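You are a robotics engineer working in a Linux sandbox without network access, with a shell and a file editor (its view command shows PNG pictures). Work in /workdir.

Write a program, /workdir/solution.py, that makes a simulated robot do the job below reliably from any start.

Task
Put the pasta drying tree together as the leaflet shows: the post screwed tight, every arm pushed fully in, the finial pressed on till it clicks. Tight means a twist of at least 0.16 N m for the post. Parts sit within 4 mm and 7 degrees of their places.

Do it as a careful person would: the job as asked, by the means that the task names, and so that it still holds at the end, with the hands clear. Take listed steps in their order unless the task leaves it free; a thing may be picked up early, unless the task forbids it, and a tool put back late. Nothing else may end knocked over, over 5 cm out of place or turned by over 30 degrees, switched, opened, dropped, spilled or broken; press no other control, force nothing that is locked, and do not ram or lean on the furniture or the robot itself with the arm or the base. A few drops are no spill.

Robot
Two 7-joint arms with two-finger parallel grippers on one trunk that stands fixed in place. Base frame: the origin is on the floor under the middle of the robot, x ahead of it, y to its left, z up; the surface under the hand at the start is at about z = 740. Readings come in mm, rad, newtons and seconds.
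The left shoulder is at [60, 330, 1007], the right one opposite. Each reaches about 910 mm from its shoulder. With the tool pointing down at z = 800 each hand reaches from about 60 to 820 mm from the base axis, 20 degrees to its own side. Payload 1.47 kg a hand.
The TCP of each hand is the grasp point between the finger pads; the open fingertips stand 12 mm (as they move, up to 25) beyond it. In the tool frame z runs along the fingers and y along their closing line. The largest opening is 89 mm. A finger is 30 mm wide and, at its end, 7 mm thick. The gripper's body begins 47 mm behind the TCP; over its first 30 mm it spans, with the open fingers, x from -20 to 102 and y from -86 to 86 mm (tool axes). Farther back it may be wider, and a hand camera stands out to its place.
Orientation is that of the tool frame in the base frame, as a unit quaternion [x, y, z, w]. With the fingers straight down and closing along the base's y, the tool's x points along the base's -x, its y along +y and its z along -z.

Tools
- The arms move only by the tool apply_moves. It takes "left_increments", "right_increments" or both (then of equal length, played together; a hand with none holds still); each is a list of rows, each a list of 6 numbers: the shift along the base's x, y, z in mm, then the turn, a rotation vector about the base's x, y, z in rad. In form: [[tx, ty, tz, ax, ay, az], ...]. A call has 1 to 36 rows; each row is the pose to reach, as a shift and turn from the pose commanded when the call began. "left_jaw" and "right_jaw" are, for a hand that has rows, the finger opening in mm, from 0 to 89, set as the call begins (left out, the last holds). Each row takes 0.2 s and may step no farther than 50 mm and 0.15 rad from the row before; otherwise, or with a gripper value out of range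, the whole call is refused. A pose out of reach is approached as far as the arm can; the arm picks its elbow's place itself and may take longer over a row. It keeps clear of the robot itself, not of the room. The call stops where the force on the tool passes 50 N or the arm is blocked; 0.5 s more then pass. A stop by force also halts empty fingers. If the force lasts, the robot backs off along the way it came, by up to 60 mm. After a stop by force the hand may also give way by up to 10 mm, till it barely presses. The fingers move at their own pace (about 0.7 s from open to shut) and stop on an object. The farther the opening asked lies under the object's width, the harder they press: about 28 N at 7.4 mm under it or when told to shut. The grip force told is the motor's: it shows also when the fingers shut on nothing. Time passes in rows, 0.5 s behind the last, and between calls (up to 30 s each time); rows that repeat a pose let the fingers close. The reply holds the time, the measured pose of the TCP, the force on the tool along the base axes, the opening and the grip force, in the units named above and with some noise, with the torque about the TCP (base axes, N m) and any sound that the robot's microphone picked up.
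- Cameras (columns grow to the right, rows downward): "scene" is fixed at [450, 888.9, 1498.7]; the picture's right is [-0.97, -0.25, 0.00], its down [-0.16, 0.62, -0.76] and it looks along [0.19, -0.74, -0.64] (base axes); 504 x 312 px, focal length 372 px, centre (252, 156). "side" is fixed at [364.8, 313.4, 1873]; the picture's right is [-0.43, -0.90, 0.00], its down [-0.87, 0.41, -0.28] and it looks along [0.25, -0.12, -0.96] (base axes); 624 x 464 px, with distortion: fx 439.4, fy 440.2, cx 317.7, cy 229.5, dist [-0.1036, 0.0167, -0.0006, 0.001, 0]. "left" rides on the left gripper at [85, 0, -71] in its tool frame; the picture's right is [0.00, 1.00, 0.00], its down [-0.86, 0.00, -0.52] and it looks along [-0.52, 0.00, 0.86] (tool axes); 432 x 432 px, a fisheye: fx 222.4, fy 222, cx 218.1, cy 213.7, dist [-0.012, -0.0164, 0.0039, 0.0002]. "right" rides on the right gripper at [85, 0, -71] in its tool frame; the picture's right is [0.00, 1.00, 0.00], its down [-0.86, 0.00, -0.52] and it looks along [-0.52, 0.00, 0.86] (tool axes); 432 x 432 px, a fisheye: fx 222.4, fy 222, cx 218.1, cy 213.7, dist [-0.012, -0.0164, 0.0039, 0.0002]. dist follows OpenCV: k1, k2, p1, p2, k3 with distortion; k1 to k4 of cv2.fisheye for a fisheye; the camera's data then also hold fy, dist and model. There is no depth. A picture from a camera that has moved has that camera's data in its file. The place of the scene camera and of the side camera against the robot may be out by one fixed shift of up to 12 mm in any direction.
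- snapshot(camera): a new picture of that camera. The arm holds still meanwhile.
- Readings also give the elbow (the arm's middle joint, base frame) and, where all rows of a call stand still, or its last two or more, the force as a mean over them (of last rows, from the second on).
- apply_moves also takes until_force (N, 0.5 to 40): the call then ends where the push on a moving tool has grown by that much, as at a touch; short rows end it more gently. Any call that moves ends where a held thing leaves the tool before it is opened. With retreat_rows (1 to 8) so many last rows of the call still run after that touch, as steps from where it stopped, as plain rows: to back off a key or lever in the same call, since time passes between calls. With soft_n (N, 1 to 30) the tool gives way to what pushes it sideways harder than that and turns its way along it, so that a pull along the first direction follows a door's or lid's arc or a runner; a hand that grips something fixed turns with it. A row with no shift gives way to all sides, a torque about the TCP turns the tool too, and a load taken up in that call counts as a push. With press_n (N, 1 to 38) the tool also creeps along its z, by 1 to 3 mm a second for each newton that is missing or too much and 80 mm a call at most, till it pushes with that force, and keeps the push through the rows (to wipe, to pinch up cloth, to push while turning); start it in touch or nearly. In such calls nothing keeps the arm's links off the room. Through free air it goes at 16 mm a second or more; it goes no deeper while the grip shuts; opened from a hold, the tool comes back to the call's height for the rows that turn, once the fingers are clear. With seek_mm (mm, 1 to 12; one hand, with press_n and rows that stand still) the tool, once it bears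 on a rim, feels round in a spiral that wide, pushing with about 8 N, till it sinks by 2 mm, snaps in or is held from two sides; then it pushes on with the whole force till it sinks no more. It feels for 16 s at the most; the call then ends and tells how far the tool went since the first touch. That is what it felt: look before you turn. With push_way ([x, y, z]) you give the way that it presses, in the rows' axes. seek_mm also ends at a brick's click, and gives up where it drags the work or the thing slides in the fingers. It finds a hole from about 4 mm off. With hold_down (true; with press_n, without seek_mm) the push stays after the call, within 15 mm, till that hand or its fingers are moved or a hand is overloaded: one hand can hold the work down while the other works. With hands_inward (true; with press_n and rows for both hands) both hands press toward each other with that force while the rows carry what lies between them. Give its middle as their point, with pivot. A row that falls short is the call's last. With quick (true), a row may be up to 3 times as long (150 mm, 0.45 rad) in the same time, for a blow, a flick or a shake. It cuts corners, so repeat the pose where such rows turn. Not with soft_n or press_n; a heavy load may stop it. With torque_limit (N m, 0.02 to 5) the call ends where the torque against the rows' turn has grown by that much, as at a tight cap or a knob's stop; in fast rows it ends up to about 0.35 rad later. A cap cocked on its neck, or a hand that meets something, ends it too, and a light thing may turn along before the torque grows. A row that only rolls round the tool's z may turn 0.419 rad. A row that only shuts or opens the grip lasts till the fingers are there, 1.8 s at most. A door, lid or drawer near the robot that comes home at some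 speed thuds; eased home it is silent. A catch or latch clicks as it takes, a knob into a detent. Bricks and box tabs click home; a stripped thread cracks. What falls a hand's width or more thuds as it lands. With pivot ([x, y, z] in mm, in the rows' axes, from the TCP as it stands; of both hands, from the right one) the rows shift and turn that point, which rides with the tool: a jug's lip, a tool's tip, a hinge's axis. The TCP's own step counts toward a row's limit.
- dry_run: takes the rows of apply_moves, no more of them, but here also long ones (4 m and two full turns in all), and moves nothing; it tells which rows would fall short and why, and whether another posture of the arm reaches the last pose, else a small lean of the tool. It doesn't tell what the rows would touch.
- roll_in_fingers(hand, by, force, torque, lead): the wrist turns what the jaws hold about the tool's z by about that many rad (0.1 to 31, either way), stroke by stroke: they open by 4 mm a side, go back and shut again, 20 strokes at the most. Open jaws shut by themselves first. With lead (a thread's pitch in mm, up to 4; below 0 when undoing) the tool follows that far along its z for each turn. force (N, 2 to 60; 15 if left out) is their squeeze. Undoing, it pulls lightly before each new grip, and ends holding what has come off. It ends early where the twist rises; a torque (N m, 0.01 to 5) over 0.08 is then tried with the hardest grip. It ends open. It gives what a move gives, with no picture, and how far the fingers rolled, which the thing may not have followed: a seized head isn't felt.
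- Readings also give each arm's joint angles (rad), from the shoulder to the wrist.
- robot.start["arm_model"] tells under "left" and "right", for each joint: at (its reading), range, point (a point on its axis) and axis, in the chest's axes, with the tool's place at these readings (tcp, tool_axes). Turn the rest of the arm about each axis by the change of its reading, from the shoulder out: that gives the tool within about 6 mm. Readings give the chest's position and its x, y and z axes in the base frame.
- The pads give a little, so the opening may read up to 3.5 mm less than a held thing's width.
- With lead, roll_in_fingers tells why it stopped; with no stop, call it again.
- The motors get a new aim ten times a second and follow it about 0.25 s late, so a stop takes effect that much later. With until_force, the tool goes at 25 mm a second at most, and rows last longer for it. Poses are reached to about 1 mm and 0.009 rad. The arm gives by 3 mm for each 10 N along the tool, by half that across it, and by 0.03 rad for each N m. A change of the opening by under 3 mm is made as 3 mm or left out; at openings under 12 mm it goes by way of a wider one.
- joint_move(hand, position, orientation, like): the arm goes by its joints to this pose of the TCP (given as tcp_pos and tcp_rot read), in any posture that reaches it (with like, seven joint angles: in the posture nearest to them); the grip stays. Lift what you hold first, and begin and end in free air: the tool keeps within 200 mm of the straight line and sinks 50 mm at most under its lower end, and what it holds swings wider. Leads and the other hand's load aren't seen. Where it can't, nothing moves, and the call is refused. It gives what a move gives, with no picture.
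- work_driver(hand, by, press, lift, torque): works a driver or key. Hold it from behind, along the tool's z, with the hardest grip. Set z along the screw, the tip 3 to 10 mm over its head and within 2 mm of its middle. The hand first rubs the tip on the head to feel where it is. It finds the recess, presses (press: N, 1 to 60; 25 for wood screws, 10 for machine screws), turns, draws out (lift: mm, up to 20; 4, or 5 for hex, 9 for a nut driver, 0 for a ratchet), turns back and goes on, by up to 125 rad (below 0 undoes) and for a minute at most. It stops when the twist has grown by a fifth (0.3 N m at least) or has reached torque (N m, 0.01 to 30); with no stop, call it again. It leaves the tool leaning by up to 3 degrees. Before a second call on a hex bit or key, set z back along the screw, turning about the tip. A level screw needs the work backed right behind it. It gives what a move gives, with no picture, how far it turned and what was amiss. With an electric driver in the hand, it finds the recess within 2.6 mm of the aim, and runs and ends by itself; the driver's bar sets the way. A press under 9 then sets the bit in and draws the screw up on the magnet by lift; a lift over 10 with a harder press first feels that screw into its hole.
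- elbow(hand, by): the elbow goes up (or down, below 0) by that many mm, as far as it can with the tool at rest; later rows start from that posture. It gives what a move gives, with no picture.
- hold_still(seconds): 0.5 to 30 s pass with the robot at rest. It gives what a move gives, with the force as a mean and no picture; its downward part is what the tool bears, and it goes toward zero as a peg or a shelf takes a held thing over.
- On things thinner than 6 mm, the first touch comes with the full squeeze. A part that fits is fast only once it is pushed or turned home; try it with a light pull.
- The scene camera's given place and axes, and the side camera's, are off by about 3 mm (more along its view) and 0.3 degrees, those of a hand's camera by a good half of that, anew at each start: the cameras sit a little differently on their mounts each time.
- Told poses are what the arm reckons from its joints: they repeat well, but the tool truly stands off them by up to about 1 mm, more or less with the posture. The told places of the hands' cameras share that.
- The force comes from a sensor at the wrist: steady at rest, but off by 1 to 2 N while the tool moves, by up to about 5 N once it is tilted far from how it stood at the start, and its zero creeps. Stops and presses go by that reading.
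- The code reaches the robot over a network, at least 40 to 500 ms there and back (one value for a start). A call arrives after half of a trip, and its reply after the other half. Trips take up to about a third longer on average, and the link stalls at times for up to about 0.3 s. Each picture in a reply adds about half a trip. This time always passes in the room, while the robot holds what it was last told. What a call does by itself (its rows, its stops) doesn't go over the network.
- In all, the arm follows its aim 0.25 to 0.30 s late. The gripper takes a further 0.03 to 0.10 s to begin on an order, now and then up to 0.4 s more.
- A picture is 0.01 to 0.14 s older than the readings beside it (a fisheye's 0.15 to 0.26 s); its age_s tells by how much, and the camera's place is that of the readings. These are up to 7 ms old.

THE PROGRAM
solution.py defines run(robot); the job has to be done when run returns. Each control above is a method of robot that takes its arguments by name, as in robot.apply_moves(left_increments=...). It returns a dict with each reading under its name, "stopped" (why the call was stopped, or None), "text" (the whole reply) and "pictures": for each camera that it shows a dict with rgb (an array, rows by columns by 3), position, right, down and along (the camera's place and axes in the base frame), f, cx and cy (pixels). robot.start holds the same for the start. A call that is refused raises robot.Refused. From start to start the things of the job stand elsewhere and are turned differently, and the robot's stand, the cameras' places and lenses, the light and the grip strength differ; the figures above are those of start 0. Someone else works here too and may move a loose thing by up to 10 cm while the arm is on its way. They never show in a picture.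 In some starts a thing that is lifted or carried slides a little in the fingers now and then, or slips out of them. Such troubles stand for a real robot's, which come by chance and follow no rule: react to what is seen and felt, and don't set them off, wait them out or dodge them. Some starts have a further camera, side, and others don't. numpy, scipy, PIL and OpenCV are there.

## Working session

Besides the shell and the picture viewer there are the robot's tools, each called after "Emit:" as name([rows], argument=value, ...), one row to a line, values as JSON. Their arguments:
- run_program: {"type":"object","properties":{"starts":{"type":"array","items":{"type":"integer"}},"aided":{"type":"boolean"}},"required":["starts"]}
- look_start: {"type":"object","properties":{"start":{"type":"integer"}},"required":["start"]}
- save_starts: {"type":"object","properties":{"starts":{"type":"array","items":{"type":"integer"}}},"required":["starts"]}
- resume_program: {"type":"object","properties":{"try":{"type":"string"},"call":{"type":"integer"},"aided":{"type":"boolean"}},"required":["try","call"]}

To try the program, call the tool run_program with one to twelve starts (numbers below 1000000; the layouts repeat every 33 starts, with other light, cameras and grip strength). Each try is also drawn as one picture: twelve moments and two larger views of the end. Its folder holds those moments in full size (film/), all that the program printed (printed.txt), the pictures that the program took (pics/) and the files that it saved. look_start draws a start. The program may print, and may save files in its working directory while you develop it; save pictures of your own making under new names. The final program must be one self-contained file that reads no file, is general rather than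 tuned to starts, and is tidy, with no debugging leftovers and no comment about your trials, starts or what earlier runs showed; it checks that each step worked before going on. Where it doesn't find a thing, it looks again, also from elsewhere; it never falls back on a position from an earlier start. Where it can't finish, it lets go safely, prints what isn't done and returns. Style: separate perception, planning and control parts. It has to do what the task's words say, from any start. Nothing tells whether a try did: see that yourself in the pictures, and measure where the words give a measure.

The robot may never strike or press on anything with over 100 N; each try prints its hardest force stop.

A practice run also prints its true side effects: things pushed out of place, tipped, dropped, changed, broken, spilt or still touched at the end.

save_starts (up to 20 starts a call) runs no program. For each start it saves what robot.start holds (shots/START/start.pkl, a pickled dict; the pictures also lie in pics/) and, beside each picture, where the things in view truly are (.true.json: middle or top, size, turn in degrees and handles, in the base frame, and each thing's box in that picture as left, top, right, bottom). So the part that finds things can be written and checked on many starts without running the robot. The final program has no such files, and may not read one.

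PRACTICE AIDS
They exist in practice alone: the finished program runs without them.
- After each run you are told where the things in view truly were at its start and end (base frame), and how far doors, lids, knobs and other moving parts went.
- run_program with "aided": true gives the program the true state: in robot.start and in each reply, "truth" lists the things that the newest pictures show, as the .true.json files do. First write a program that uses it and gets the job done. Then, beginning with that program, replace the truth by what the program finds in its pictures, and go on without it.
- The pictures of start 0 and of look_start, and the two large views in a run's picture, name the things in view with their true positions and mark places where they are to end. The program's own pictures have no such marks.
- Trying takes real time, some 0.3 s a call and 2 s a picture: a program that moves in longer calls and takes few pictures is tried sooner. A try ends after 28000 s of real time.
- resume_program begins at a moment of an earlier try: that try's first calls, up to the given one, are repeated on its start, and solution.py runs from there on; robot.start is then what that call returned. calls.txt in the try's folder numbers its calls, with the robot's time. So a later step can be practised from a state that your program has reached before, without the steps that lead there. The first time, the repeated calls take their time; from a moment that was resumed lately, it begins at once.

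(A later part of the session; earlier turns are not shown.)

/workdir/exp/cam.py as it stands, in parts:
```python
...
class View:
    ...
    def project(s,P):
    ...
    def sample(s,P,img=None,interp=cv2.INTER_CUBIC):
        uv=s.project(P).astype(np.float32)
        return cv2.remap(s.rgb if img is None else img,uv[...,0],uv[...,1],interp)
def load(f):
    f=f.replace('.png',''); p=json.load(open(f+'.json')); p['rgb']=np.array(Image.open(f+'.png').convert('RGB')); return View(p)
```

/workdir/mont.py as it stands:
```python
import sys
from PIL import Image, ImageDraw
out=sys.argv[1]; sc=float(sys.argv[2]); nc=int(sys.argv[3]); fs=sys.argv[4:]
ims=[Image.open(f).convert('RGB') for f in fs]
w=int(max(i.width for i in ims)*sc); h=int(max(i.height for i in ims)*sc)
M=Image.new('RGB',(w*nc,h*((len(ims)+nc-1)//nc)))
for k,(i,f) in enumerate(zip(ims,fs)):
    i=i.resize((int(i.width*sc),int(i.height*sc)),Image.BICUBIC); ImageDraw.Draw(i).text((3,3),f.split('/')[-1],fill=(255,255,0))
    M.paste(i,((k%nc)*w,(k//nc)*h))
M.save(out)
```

View /workdir/v/m.png

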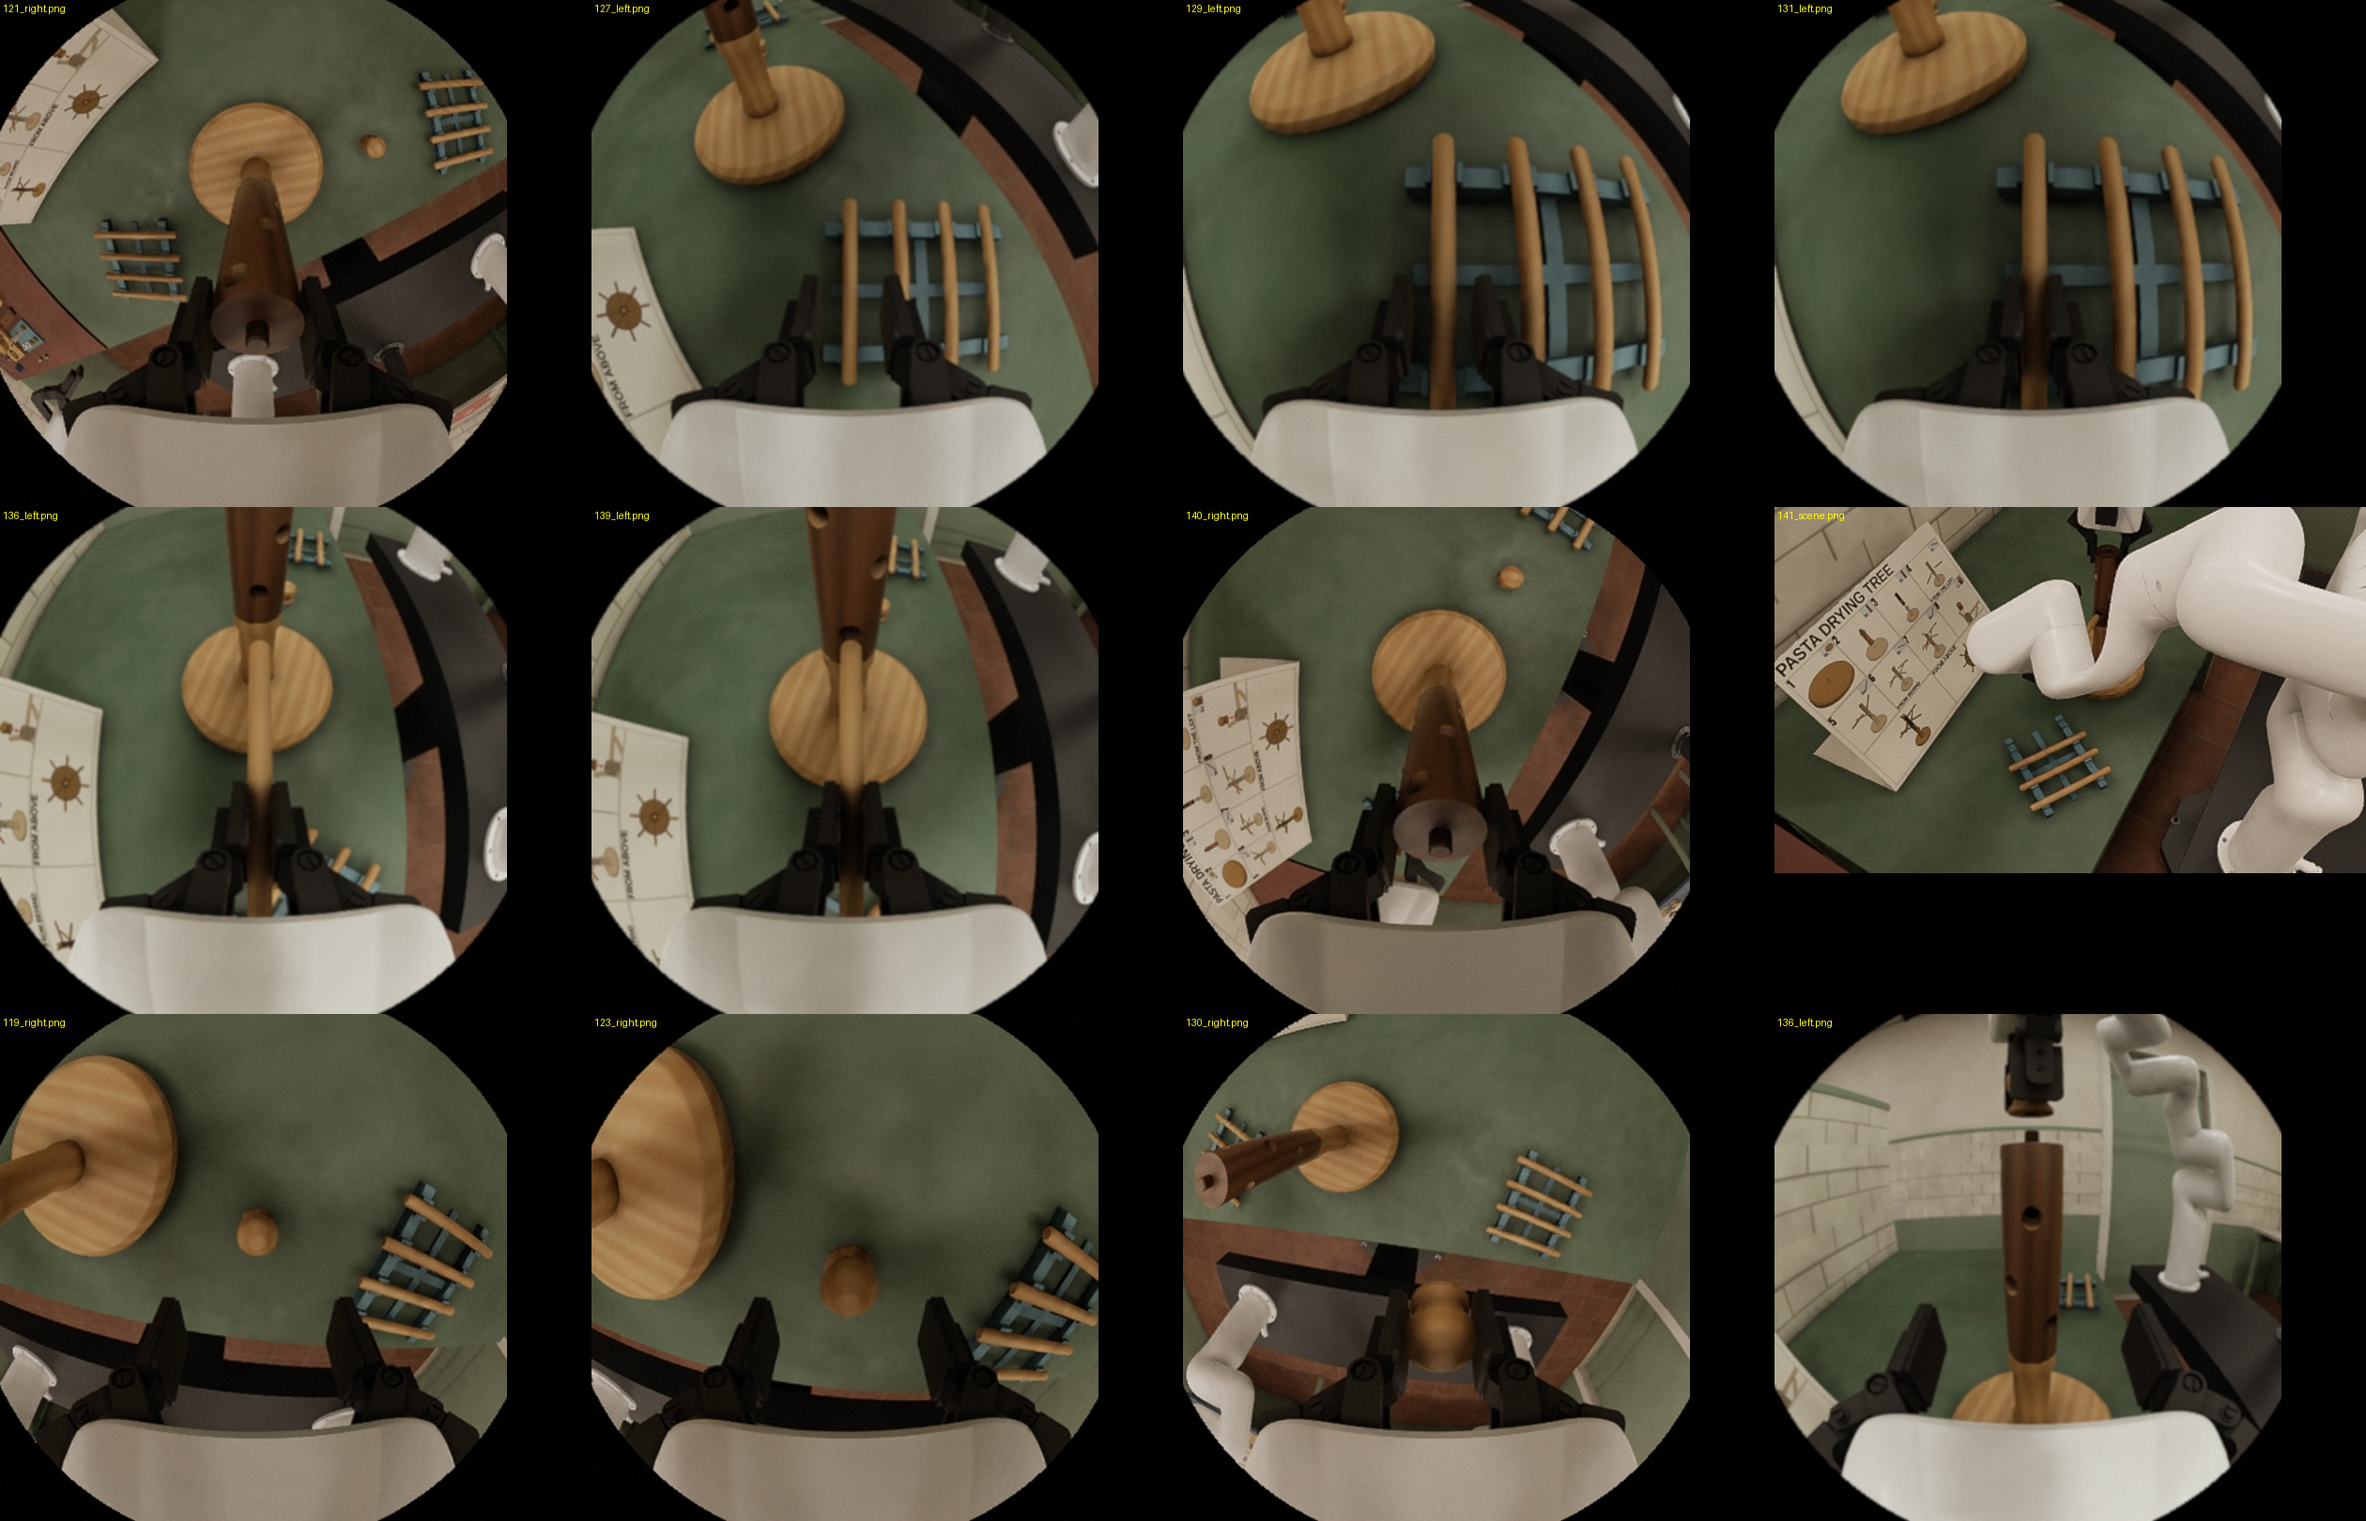

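```bash
cd /workdir; python -c "
from PIL import Image
L=[('runs/014_start9/pics/136_left.png',(160,0,290,150)),('runs/014_start9/pics/139_left.png',(160,0,290,150)),('runs/016_start9/pics/136_left.png',(160,130,290,280)),('runs/016_start9/pics/149_left.png',(150,0,280,150))]
M=Image.new('RGB',(130*3*4,150*3))
for i,(f,b) in enumerate(L):
    M.paste(Image.open(f).convert('RGB').crop(b).resize((390,450),Image.BICUBIC).point(lambda v:min(255,v*1.5)),(390*i,0))
M.save('v/m.png')"; python mont.py v/m2.png 1.0 3 runs/013_start9/pics/{120,122,124,126,128,133}_left.png
```

```text
(no output)
```

View /workdir/v/m.png

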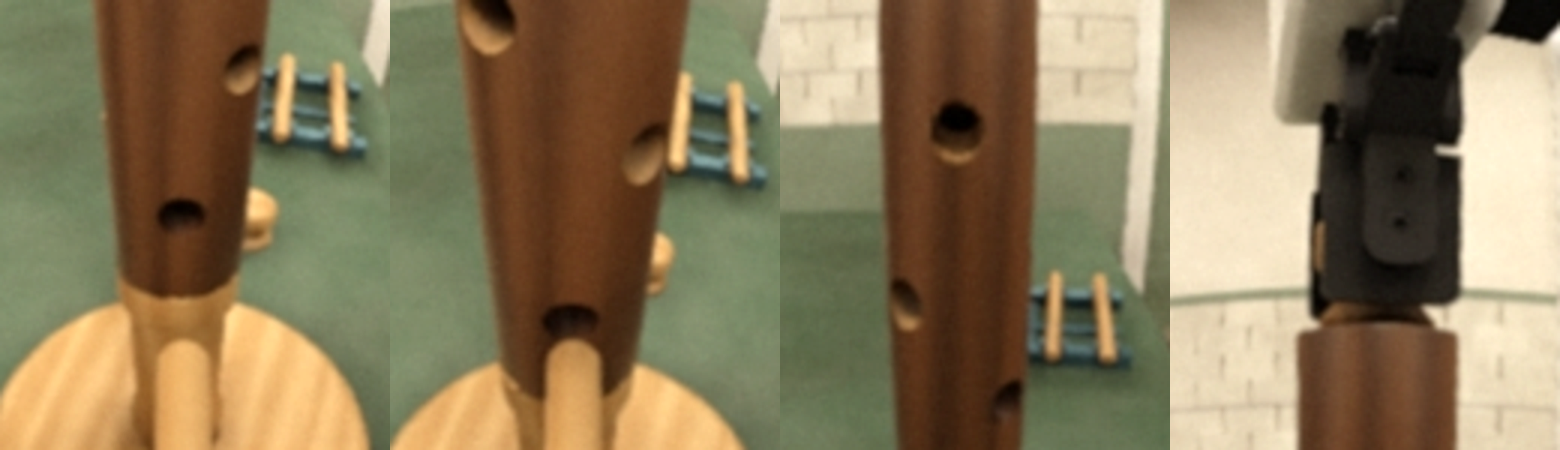

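View /workdir/v/m2.png

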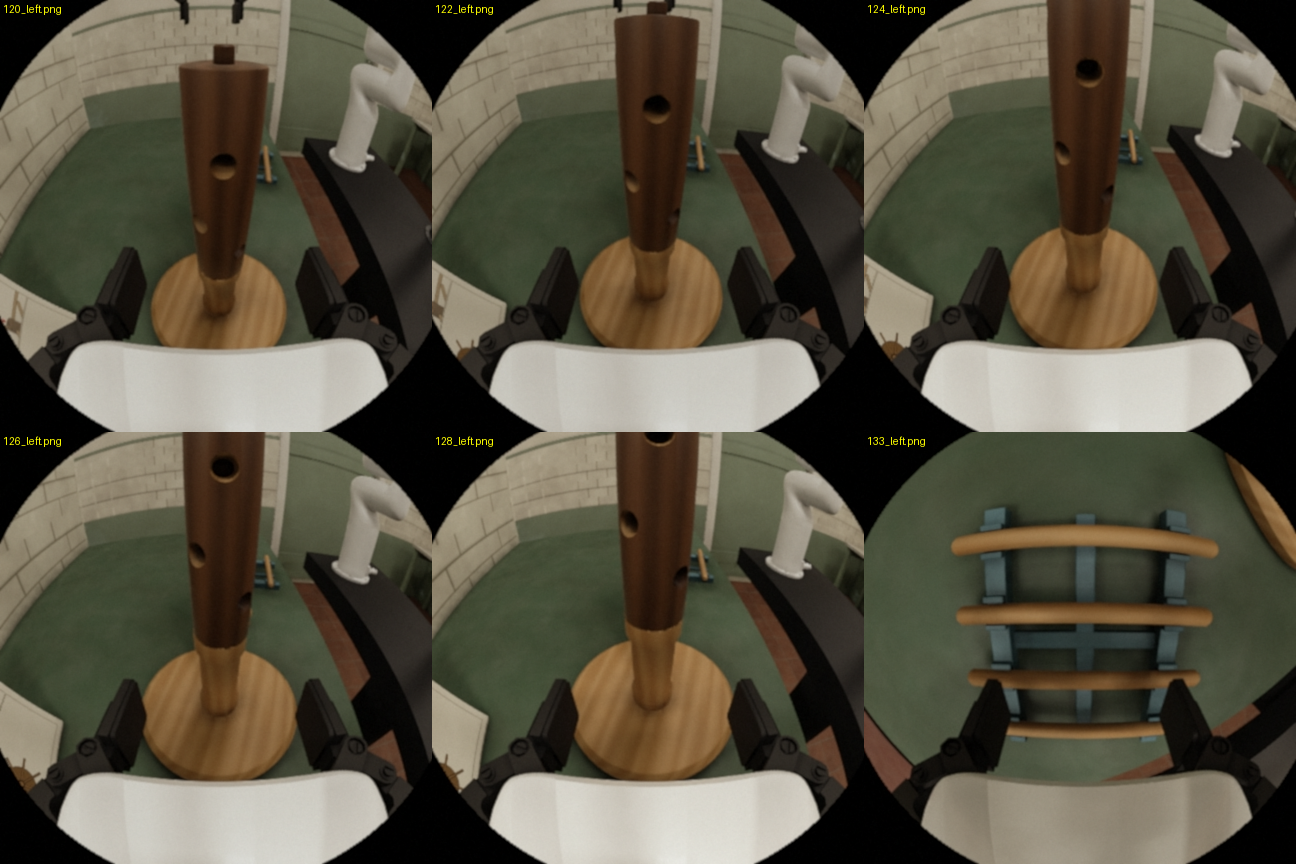

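```bash
cd /workdir; mkdir -p src dev; cat > dev/colstat.py <<'E'
import sys; sys.path.insert(0,'exp')
from cam import *
np.set_printoptions(precision=2,suppress=True,linewidth=200)
rows={}
def table_col(rgb):
    p=rgb[::3,::3].reshape(-1,3).astype(float); p=p[(p[:,1]>35)&(p.max(1)<250)]+2
    c=np.log(p[:,[0,2]]/p[:,[1]]); g=-c.sum(1)
    m=np.median(c[g>np.percentile(g,80)],0)
    for i in range(4):
        k=np.linalg.norm(c-m,axis=1)<0.12; m=np.median(c[k],0)
    return m,np.median(p[k,1]),k.mean()
for s in range(33):
    for cam in('left','right','scene','side'):
        v=load(f'shots/{s}/pics/000_{cam}'); T=json.load(open(f'shots/{s}/pics/000_{cam}.true.json'))['things']
        m,g,fr=table_col(v.rgb); rows.setdefault('table_'+cam[:2],[]).append([*m,g,fr])
        for t in T:
            c=np.array(t['centre'],float)
            if 'base' in t['name']: c+=[40,0,7]
            if 'rest' in t['name']:
                a=np.radians(t['yaw']); c+=[56*np.cos(a),56*np.sin(a),0]
            uv=v.project(c).round().astype(int)
            if not(3<uv[0]<v.rgb.shape[1]-3 and 3<uv[1]<v.rgb.shape[0]-3): continue
            p=v.rgb[uv[1],uv[0]].astype(float)+2
            rows.setdefault(t['name']+(' hand' if cam in('left','right') else ' fix'),[]).append([np.log(p[0]/p[1])-m[0],np.log(p[2]/p[1])-m[1],np.log(p[1]/g),p[0]])
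for k in sorted(rows):
    a=np.array(rows[k]); print(k.ljust(22),len(a),*[np.percentile(a[:,i],[2,15,50,85,98]) for i in range(4)])
E
python dev/colstat.py
```

```text
ball finial fix        66 [0.17 0.33 0.39 0.45 0.55] [-0.69 -0.39 -0.21 -0.14  0.12] [-0.75 -0.35  0.18  0.38  0.57] [ 70.3   92.5  148.   183.25 208.  ]
ball finial hand       64 [0.25 0.29 0.35 0.39 0.53] [-0.34 -0.24 -0.16 -0.12 -0.06] [-1.54 -0.03  0.25  0.36  0.46] [ 30.04 142.25 174.   199.   228.28]
dowel arm fix          528 [-0.03  0.13  0.28  0.34  0.39] [-0.41 -0.16 -0.09 -0.02  0.23] [-0.93 -0.35  0.25  0.47  0.6 ] [ 40.    70.05 147.   186.   215.46]
dowel arm hand         490 [0.2  0.25 0.28 0.32 0.38] [-0.2  -0.14 -0.1  -0.06 -0.03] [-1.32  0.24  0.38  0.46  0.54] [ 46.56 165.35 189.5  212.   242.  ]
dowel rest fix         108 [-0.4  -0.12 -0.08  0.13  0.33] [-0.13  0.09  0.24  0.28  0.3 ] [-1.45 -0.22  0.18  0.31  0.7 ] [ 15.7  59.   94.5 131.6 215. ]
dowel rest hand        101 [-0.21 -0.13 -0.11 -0.07  0.09] [0.1  0.21 0.24 0.27 0.29] [-0.38 -0.09  0.12  0.23  0.31] [ 54.  81. 101. 123. 143.]
drilled head fix       66 [0.14 0.37 0.58 0.69 0.84] [-0.86 -0.59 -0.37 -0.04  0.21] [-1.45 -1.22 -0.86 -0.11  0.77] [ 33.3   45.5   68.5  118.75 202.9 ]
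drilled head hand      63 [0.14 0.31 0.59 0.64 0.75] [-0.73 -0.5  -0.36 -0.04  0.08] [-2.05 -1.28 -1.06 -0.82 -0.29] [ 21.    36.5   63.    81.7  113.28]
leaflet fix            8 [0.13 0.13 0.16 0.18 0.19] [0.12 0.14 0.17 0.2  0.22] [0.55 0.56 0.7  0.73 0.82] [139.9  170.55 187.   205.9  217.18]
leaflet hand           6 [0.12 0.13 0.14 0.16 0.19] [-0.06  0.07  0.17  0.19  0.2 ] [-2.13 -0.22  0.57  0.7   0.8 ] [ 28.7  143.75 199.5  225.5  226.8 ]
post fix               66 [0.17 0.3  0.37 0.44 0.49] [-0.53 -0.26 -0.19 -0.15  0.14] [-1.06  0.12  0.32  0.42  0.77] [ 47.9  141.   172.   191.75 215.3 ]
post hand              64 [0.17 0.29 0.33 0.37 0.49] [-0.37 -0.24 -0.18 -0.13 -0.05] [-1.48  0.17  0.29  0.37  0.46] [ 29.52 160.9  186.   201.55 224.48]
round tree base fix    66 [0.12 0.27 0.32 0.35 0.39] [-0.21 -0.19 -0.15 -0.12  0.27] [0.28 0.36 0.44 0.49 0.8 ] [150.3  162.75 184.5  199.75 226.9 ]
round tree base hand   66 [0.2  0.25 0.29 0.33 0.39] [-0.41 -0.19 -0.15 -0.11  0.09] [-1.85  0.03  0.39  0.44  0.53] [ 19.   138.   195.5  212.25 231.8 ]
table_le               33 [-0.19 -0.14 -0.1  -0.08 -0.04] [-0.31 -0.3  -0.26 -0.22 -0.16] [ 84.76 101.6  112.   126.6  139.08] [0.21 0.33 0.37 0.44 0.49]
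table_ri               33 [-0.19 -0.13 -0.1  -0.07 -0.05] [-0.33 -0.3  -0.26 -0.22 -0.19] [ 75.84  97.6  111.   120.2  134.44] [0.32 0.37 0.43 0.52 0.62]
table_sc               33 [-0.19 -0.14 -0.12 -0.07 -0.01] [-0.38 -0.32 -0.27 -0.23 -0.2 ] [ 75.64  82.6   92.   106.   117.6 ] [0.25 0.3  0.33 0.38 0.43]
table_si               33 [-0.17 -0.14 -0.1  -0.07 -0.05] [-0.35 -0.31 -0.26 -0.22 -0.15] [ 80.    88.    98.   113.6  125.72] [0.25 0.28 0.33 0.38 0.45]
```

```bash
cd /workdir; python -c "
from PIL import Image; import numpy as np
for f,pts in (('runs/018_start15/pics/005_left.png',[(200,170),(120,150),(300,120),(338,55),(180,220),(160,45),(330,20),(135,280)]),('runs/014_start9/pics/139_left.png',[(130,100),(330,200),(220,60),(220,90),(180,190),(220,150)])):
    a=np.array(Image.open(f).convert('RGB'))
    print([tuple(int(x) for x in a[v,u]) for u,v in pts])
"
```

```text
[(103, 108, 84), (103, 109, 85), (174, 136, 85), (46, 25, 10), (96, 67, 48), (187, 172, 154), (69, 73, 53), (23, 19, 14)]
[(81, 93, 69), (64, 73, 52), (72, 43, 21), (70, 40, 19), (131, 94, 51), (155, 118, 72)]
```

```bash
cd /workdir; ls runs/00[3-9]*/pics runs/01[0-2]*/pics | grep -v json | tr '\n' ' '; cat > dev/prof.py <<'E'
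import sys; sys.path.insert(0,'exp')
from cam import *
def rect(f,foot,axis,s0,s1,w,sc=6):
    v=load(f); foot=np.array(foot,float); axis=np.array(axis,float)
    s=np.arange(s0,s1,1/sc); t=np.arange(-w,w,1/sc)
    c=foot+s[:,None]*axis; n=np.cross(axis,c-v.pos); n/=np.linalg.norm(n,axis=1)[:,None]
    im=v.sample(c[None]+t[:,None,None]*n[None]).copy()
    im=np.clip(im*1.25,0,255).astype(np.uint8)
    for x in range(int(np.ceil(s0/10))*10,s1,10): cv2.line(im,(int((x-s0)*sc),0),(int((x-s0)*sc),12),(255,255,0),1); cv2.putText(im,str(x),(int((x-s0)*sc)-8,24),0,0.35,(255,255,0))
    for y in range(-(w//10)*10,w,10): cv2.line(im,(0,int((y+w)*sc)),(14,int((y+w)*sc)),(255,255,0),1)
    return im
if __name__=='__main__':
    a=np.radians(-145); ax=np.array([np.cos(a),np.sin(a),0]); foot=np.array([567,-106,761])-67*ax
    import glob
    best=[]
    for f in glob.glob('runs/00[4-5]_start9/pics/*[tf].png'):
        v=load(f); d=foot+67*ax-v.pos; uv=v.project(foot+67*ax); best.append((np.linalg.norm(d),f,uv.round()))
    for b in sorted(best,key=lambda b:b[0])[:8]: print(b)
E
python dev/prof.py
```

```text
runs/003_start0/pics: 000_left.png 000_right.png 000_scene.png 000_side.png 002_right.png 005_left.png 007_left.png 009_left.png 010_scene.png 011_side.png 013_left.png 016_left.png 019_left.png 022_left.png 023_scene.png 024_side.png  runs/004_start9/pics: 000_left.png 000_right.png 000_scene.png 000_side.png 005_right.png 007_right.png 013_scene.png 015_left.png 017_left.png 019_left.png 022_left.png 024_left.png 026_left.png 029_left.png 031_left.png 037_left.png 040_left.png  runs/005_start9/pics: 000_left.png 000_right.png 000_scene.png 000_side.png 004_right.png 006_right.png 008_right.png 012_right.png 015_right.png 018_side.png 021_right.png 023_right.png 027_right.png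 030_right.png 031_side.png 033_right.png 034_side.png  runs/006_start9/pics: 036_side.png 038_side.png 041_side.png 044_side.png 045_right.png  runs/007_start9/pics: 049_side.png 052_side.png 056_side.png 059_side.png 062_side.png  runs/008_start9/pics: 051_side.png 053_side.png 056_side.png 058_side.png  runs/010_start9/pics: 077_scene.png  runs/011_start9/pics: 080_scene.png 081_left.png 084_side.png 095_right.png 098_right.png 099_side.png 101_side.png  runs/012_start9/pics: 104_side.png 107_side.png 109_side.png 116_side.png (np.float64(113.2253505183358), 'runs/005_start9/pics/006_right.png', array([219., 259.]))
(np.float64(116.33795597310454), 'runs/005_start9/pics/008_right.png', array([220., 259.]))
(np.float64(224.95292840947857), 'runs/005_start9/pics/015_right.png', array([  0., 139.]))
(np.float64(238.93804636348727), 'runs/005_start9/pics/004_right.png', array([219., 253.]))
(np.float64(251.89231826318166), 'runs/004_start9/pics/005_right.png', array([ 70., 139.]))
(np.float64(252.05461709716803), 'runs/004_start9/pics/007_right.png', array([ 70., 139.]))
(np.float64(260.86904760818214), 'runs/005_start9/pics/012_right.png', array([29., 73.]))
(np.float64(281.36122689524933), 'runs/005_start9/pics/021_right.png', array([51., 94.]))
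```

```bash
cd /workdir; cat > t1.py <<'E'
import sys; sys.path.insert(0,'dev')
from prof import *
a=np.radians(-145); ax=np.array([np.cos(a),np.sin(a),0]); foot=np.array([567,-106,761])-67*ax
A=rect('runs/005_start9/pics/004_right.png',foot,ax,-15,150,30)
B=rect('runs/016_start9/pics/136_left.png',[477,79,766],[0,0,1],-15,150,30)
C=rect('runs/013_start9/pics/128_left.png',[477,79,766],[0,0,1],-15,150,30)
Image.fromarray(np.vstack([A,C])).save('v/m.png')
E
python t1.py; python mont.py v/m2.png 0.8 4 runs/003_start0/pics/{002_right,005_left,007_left,009_left,013_left,016_left}.png runs/005_start9/pics/{021,027}_right.png
```

```text
(no output)
```

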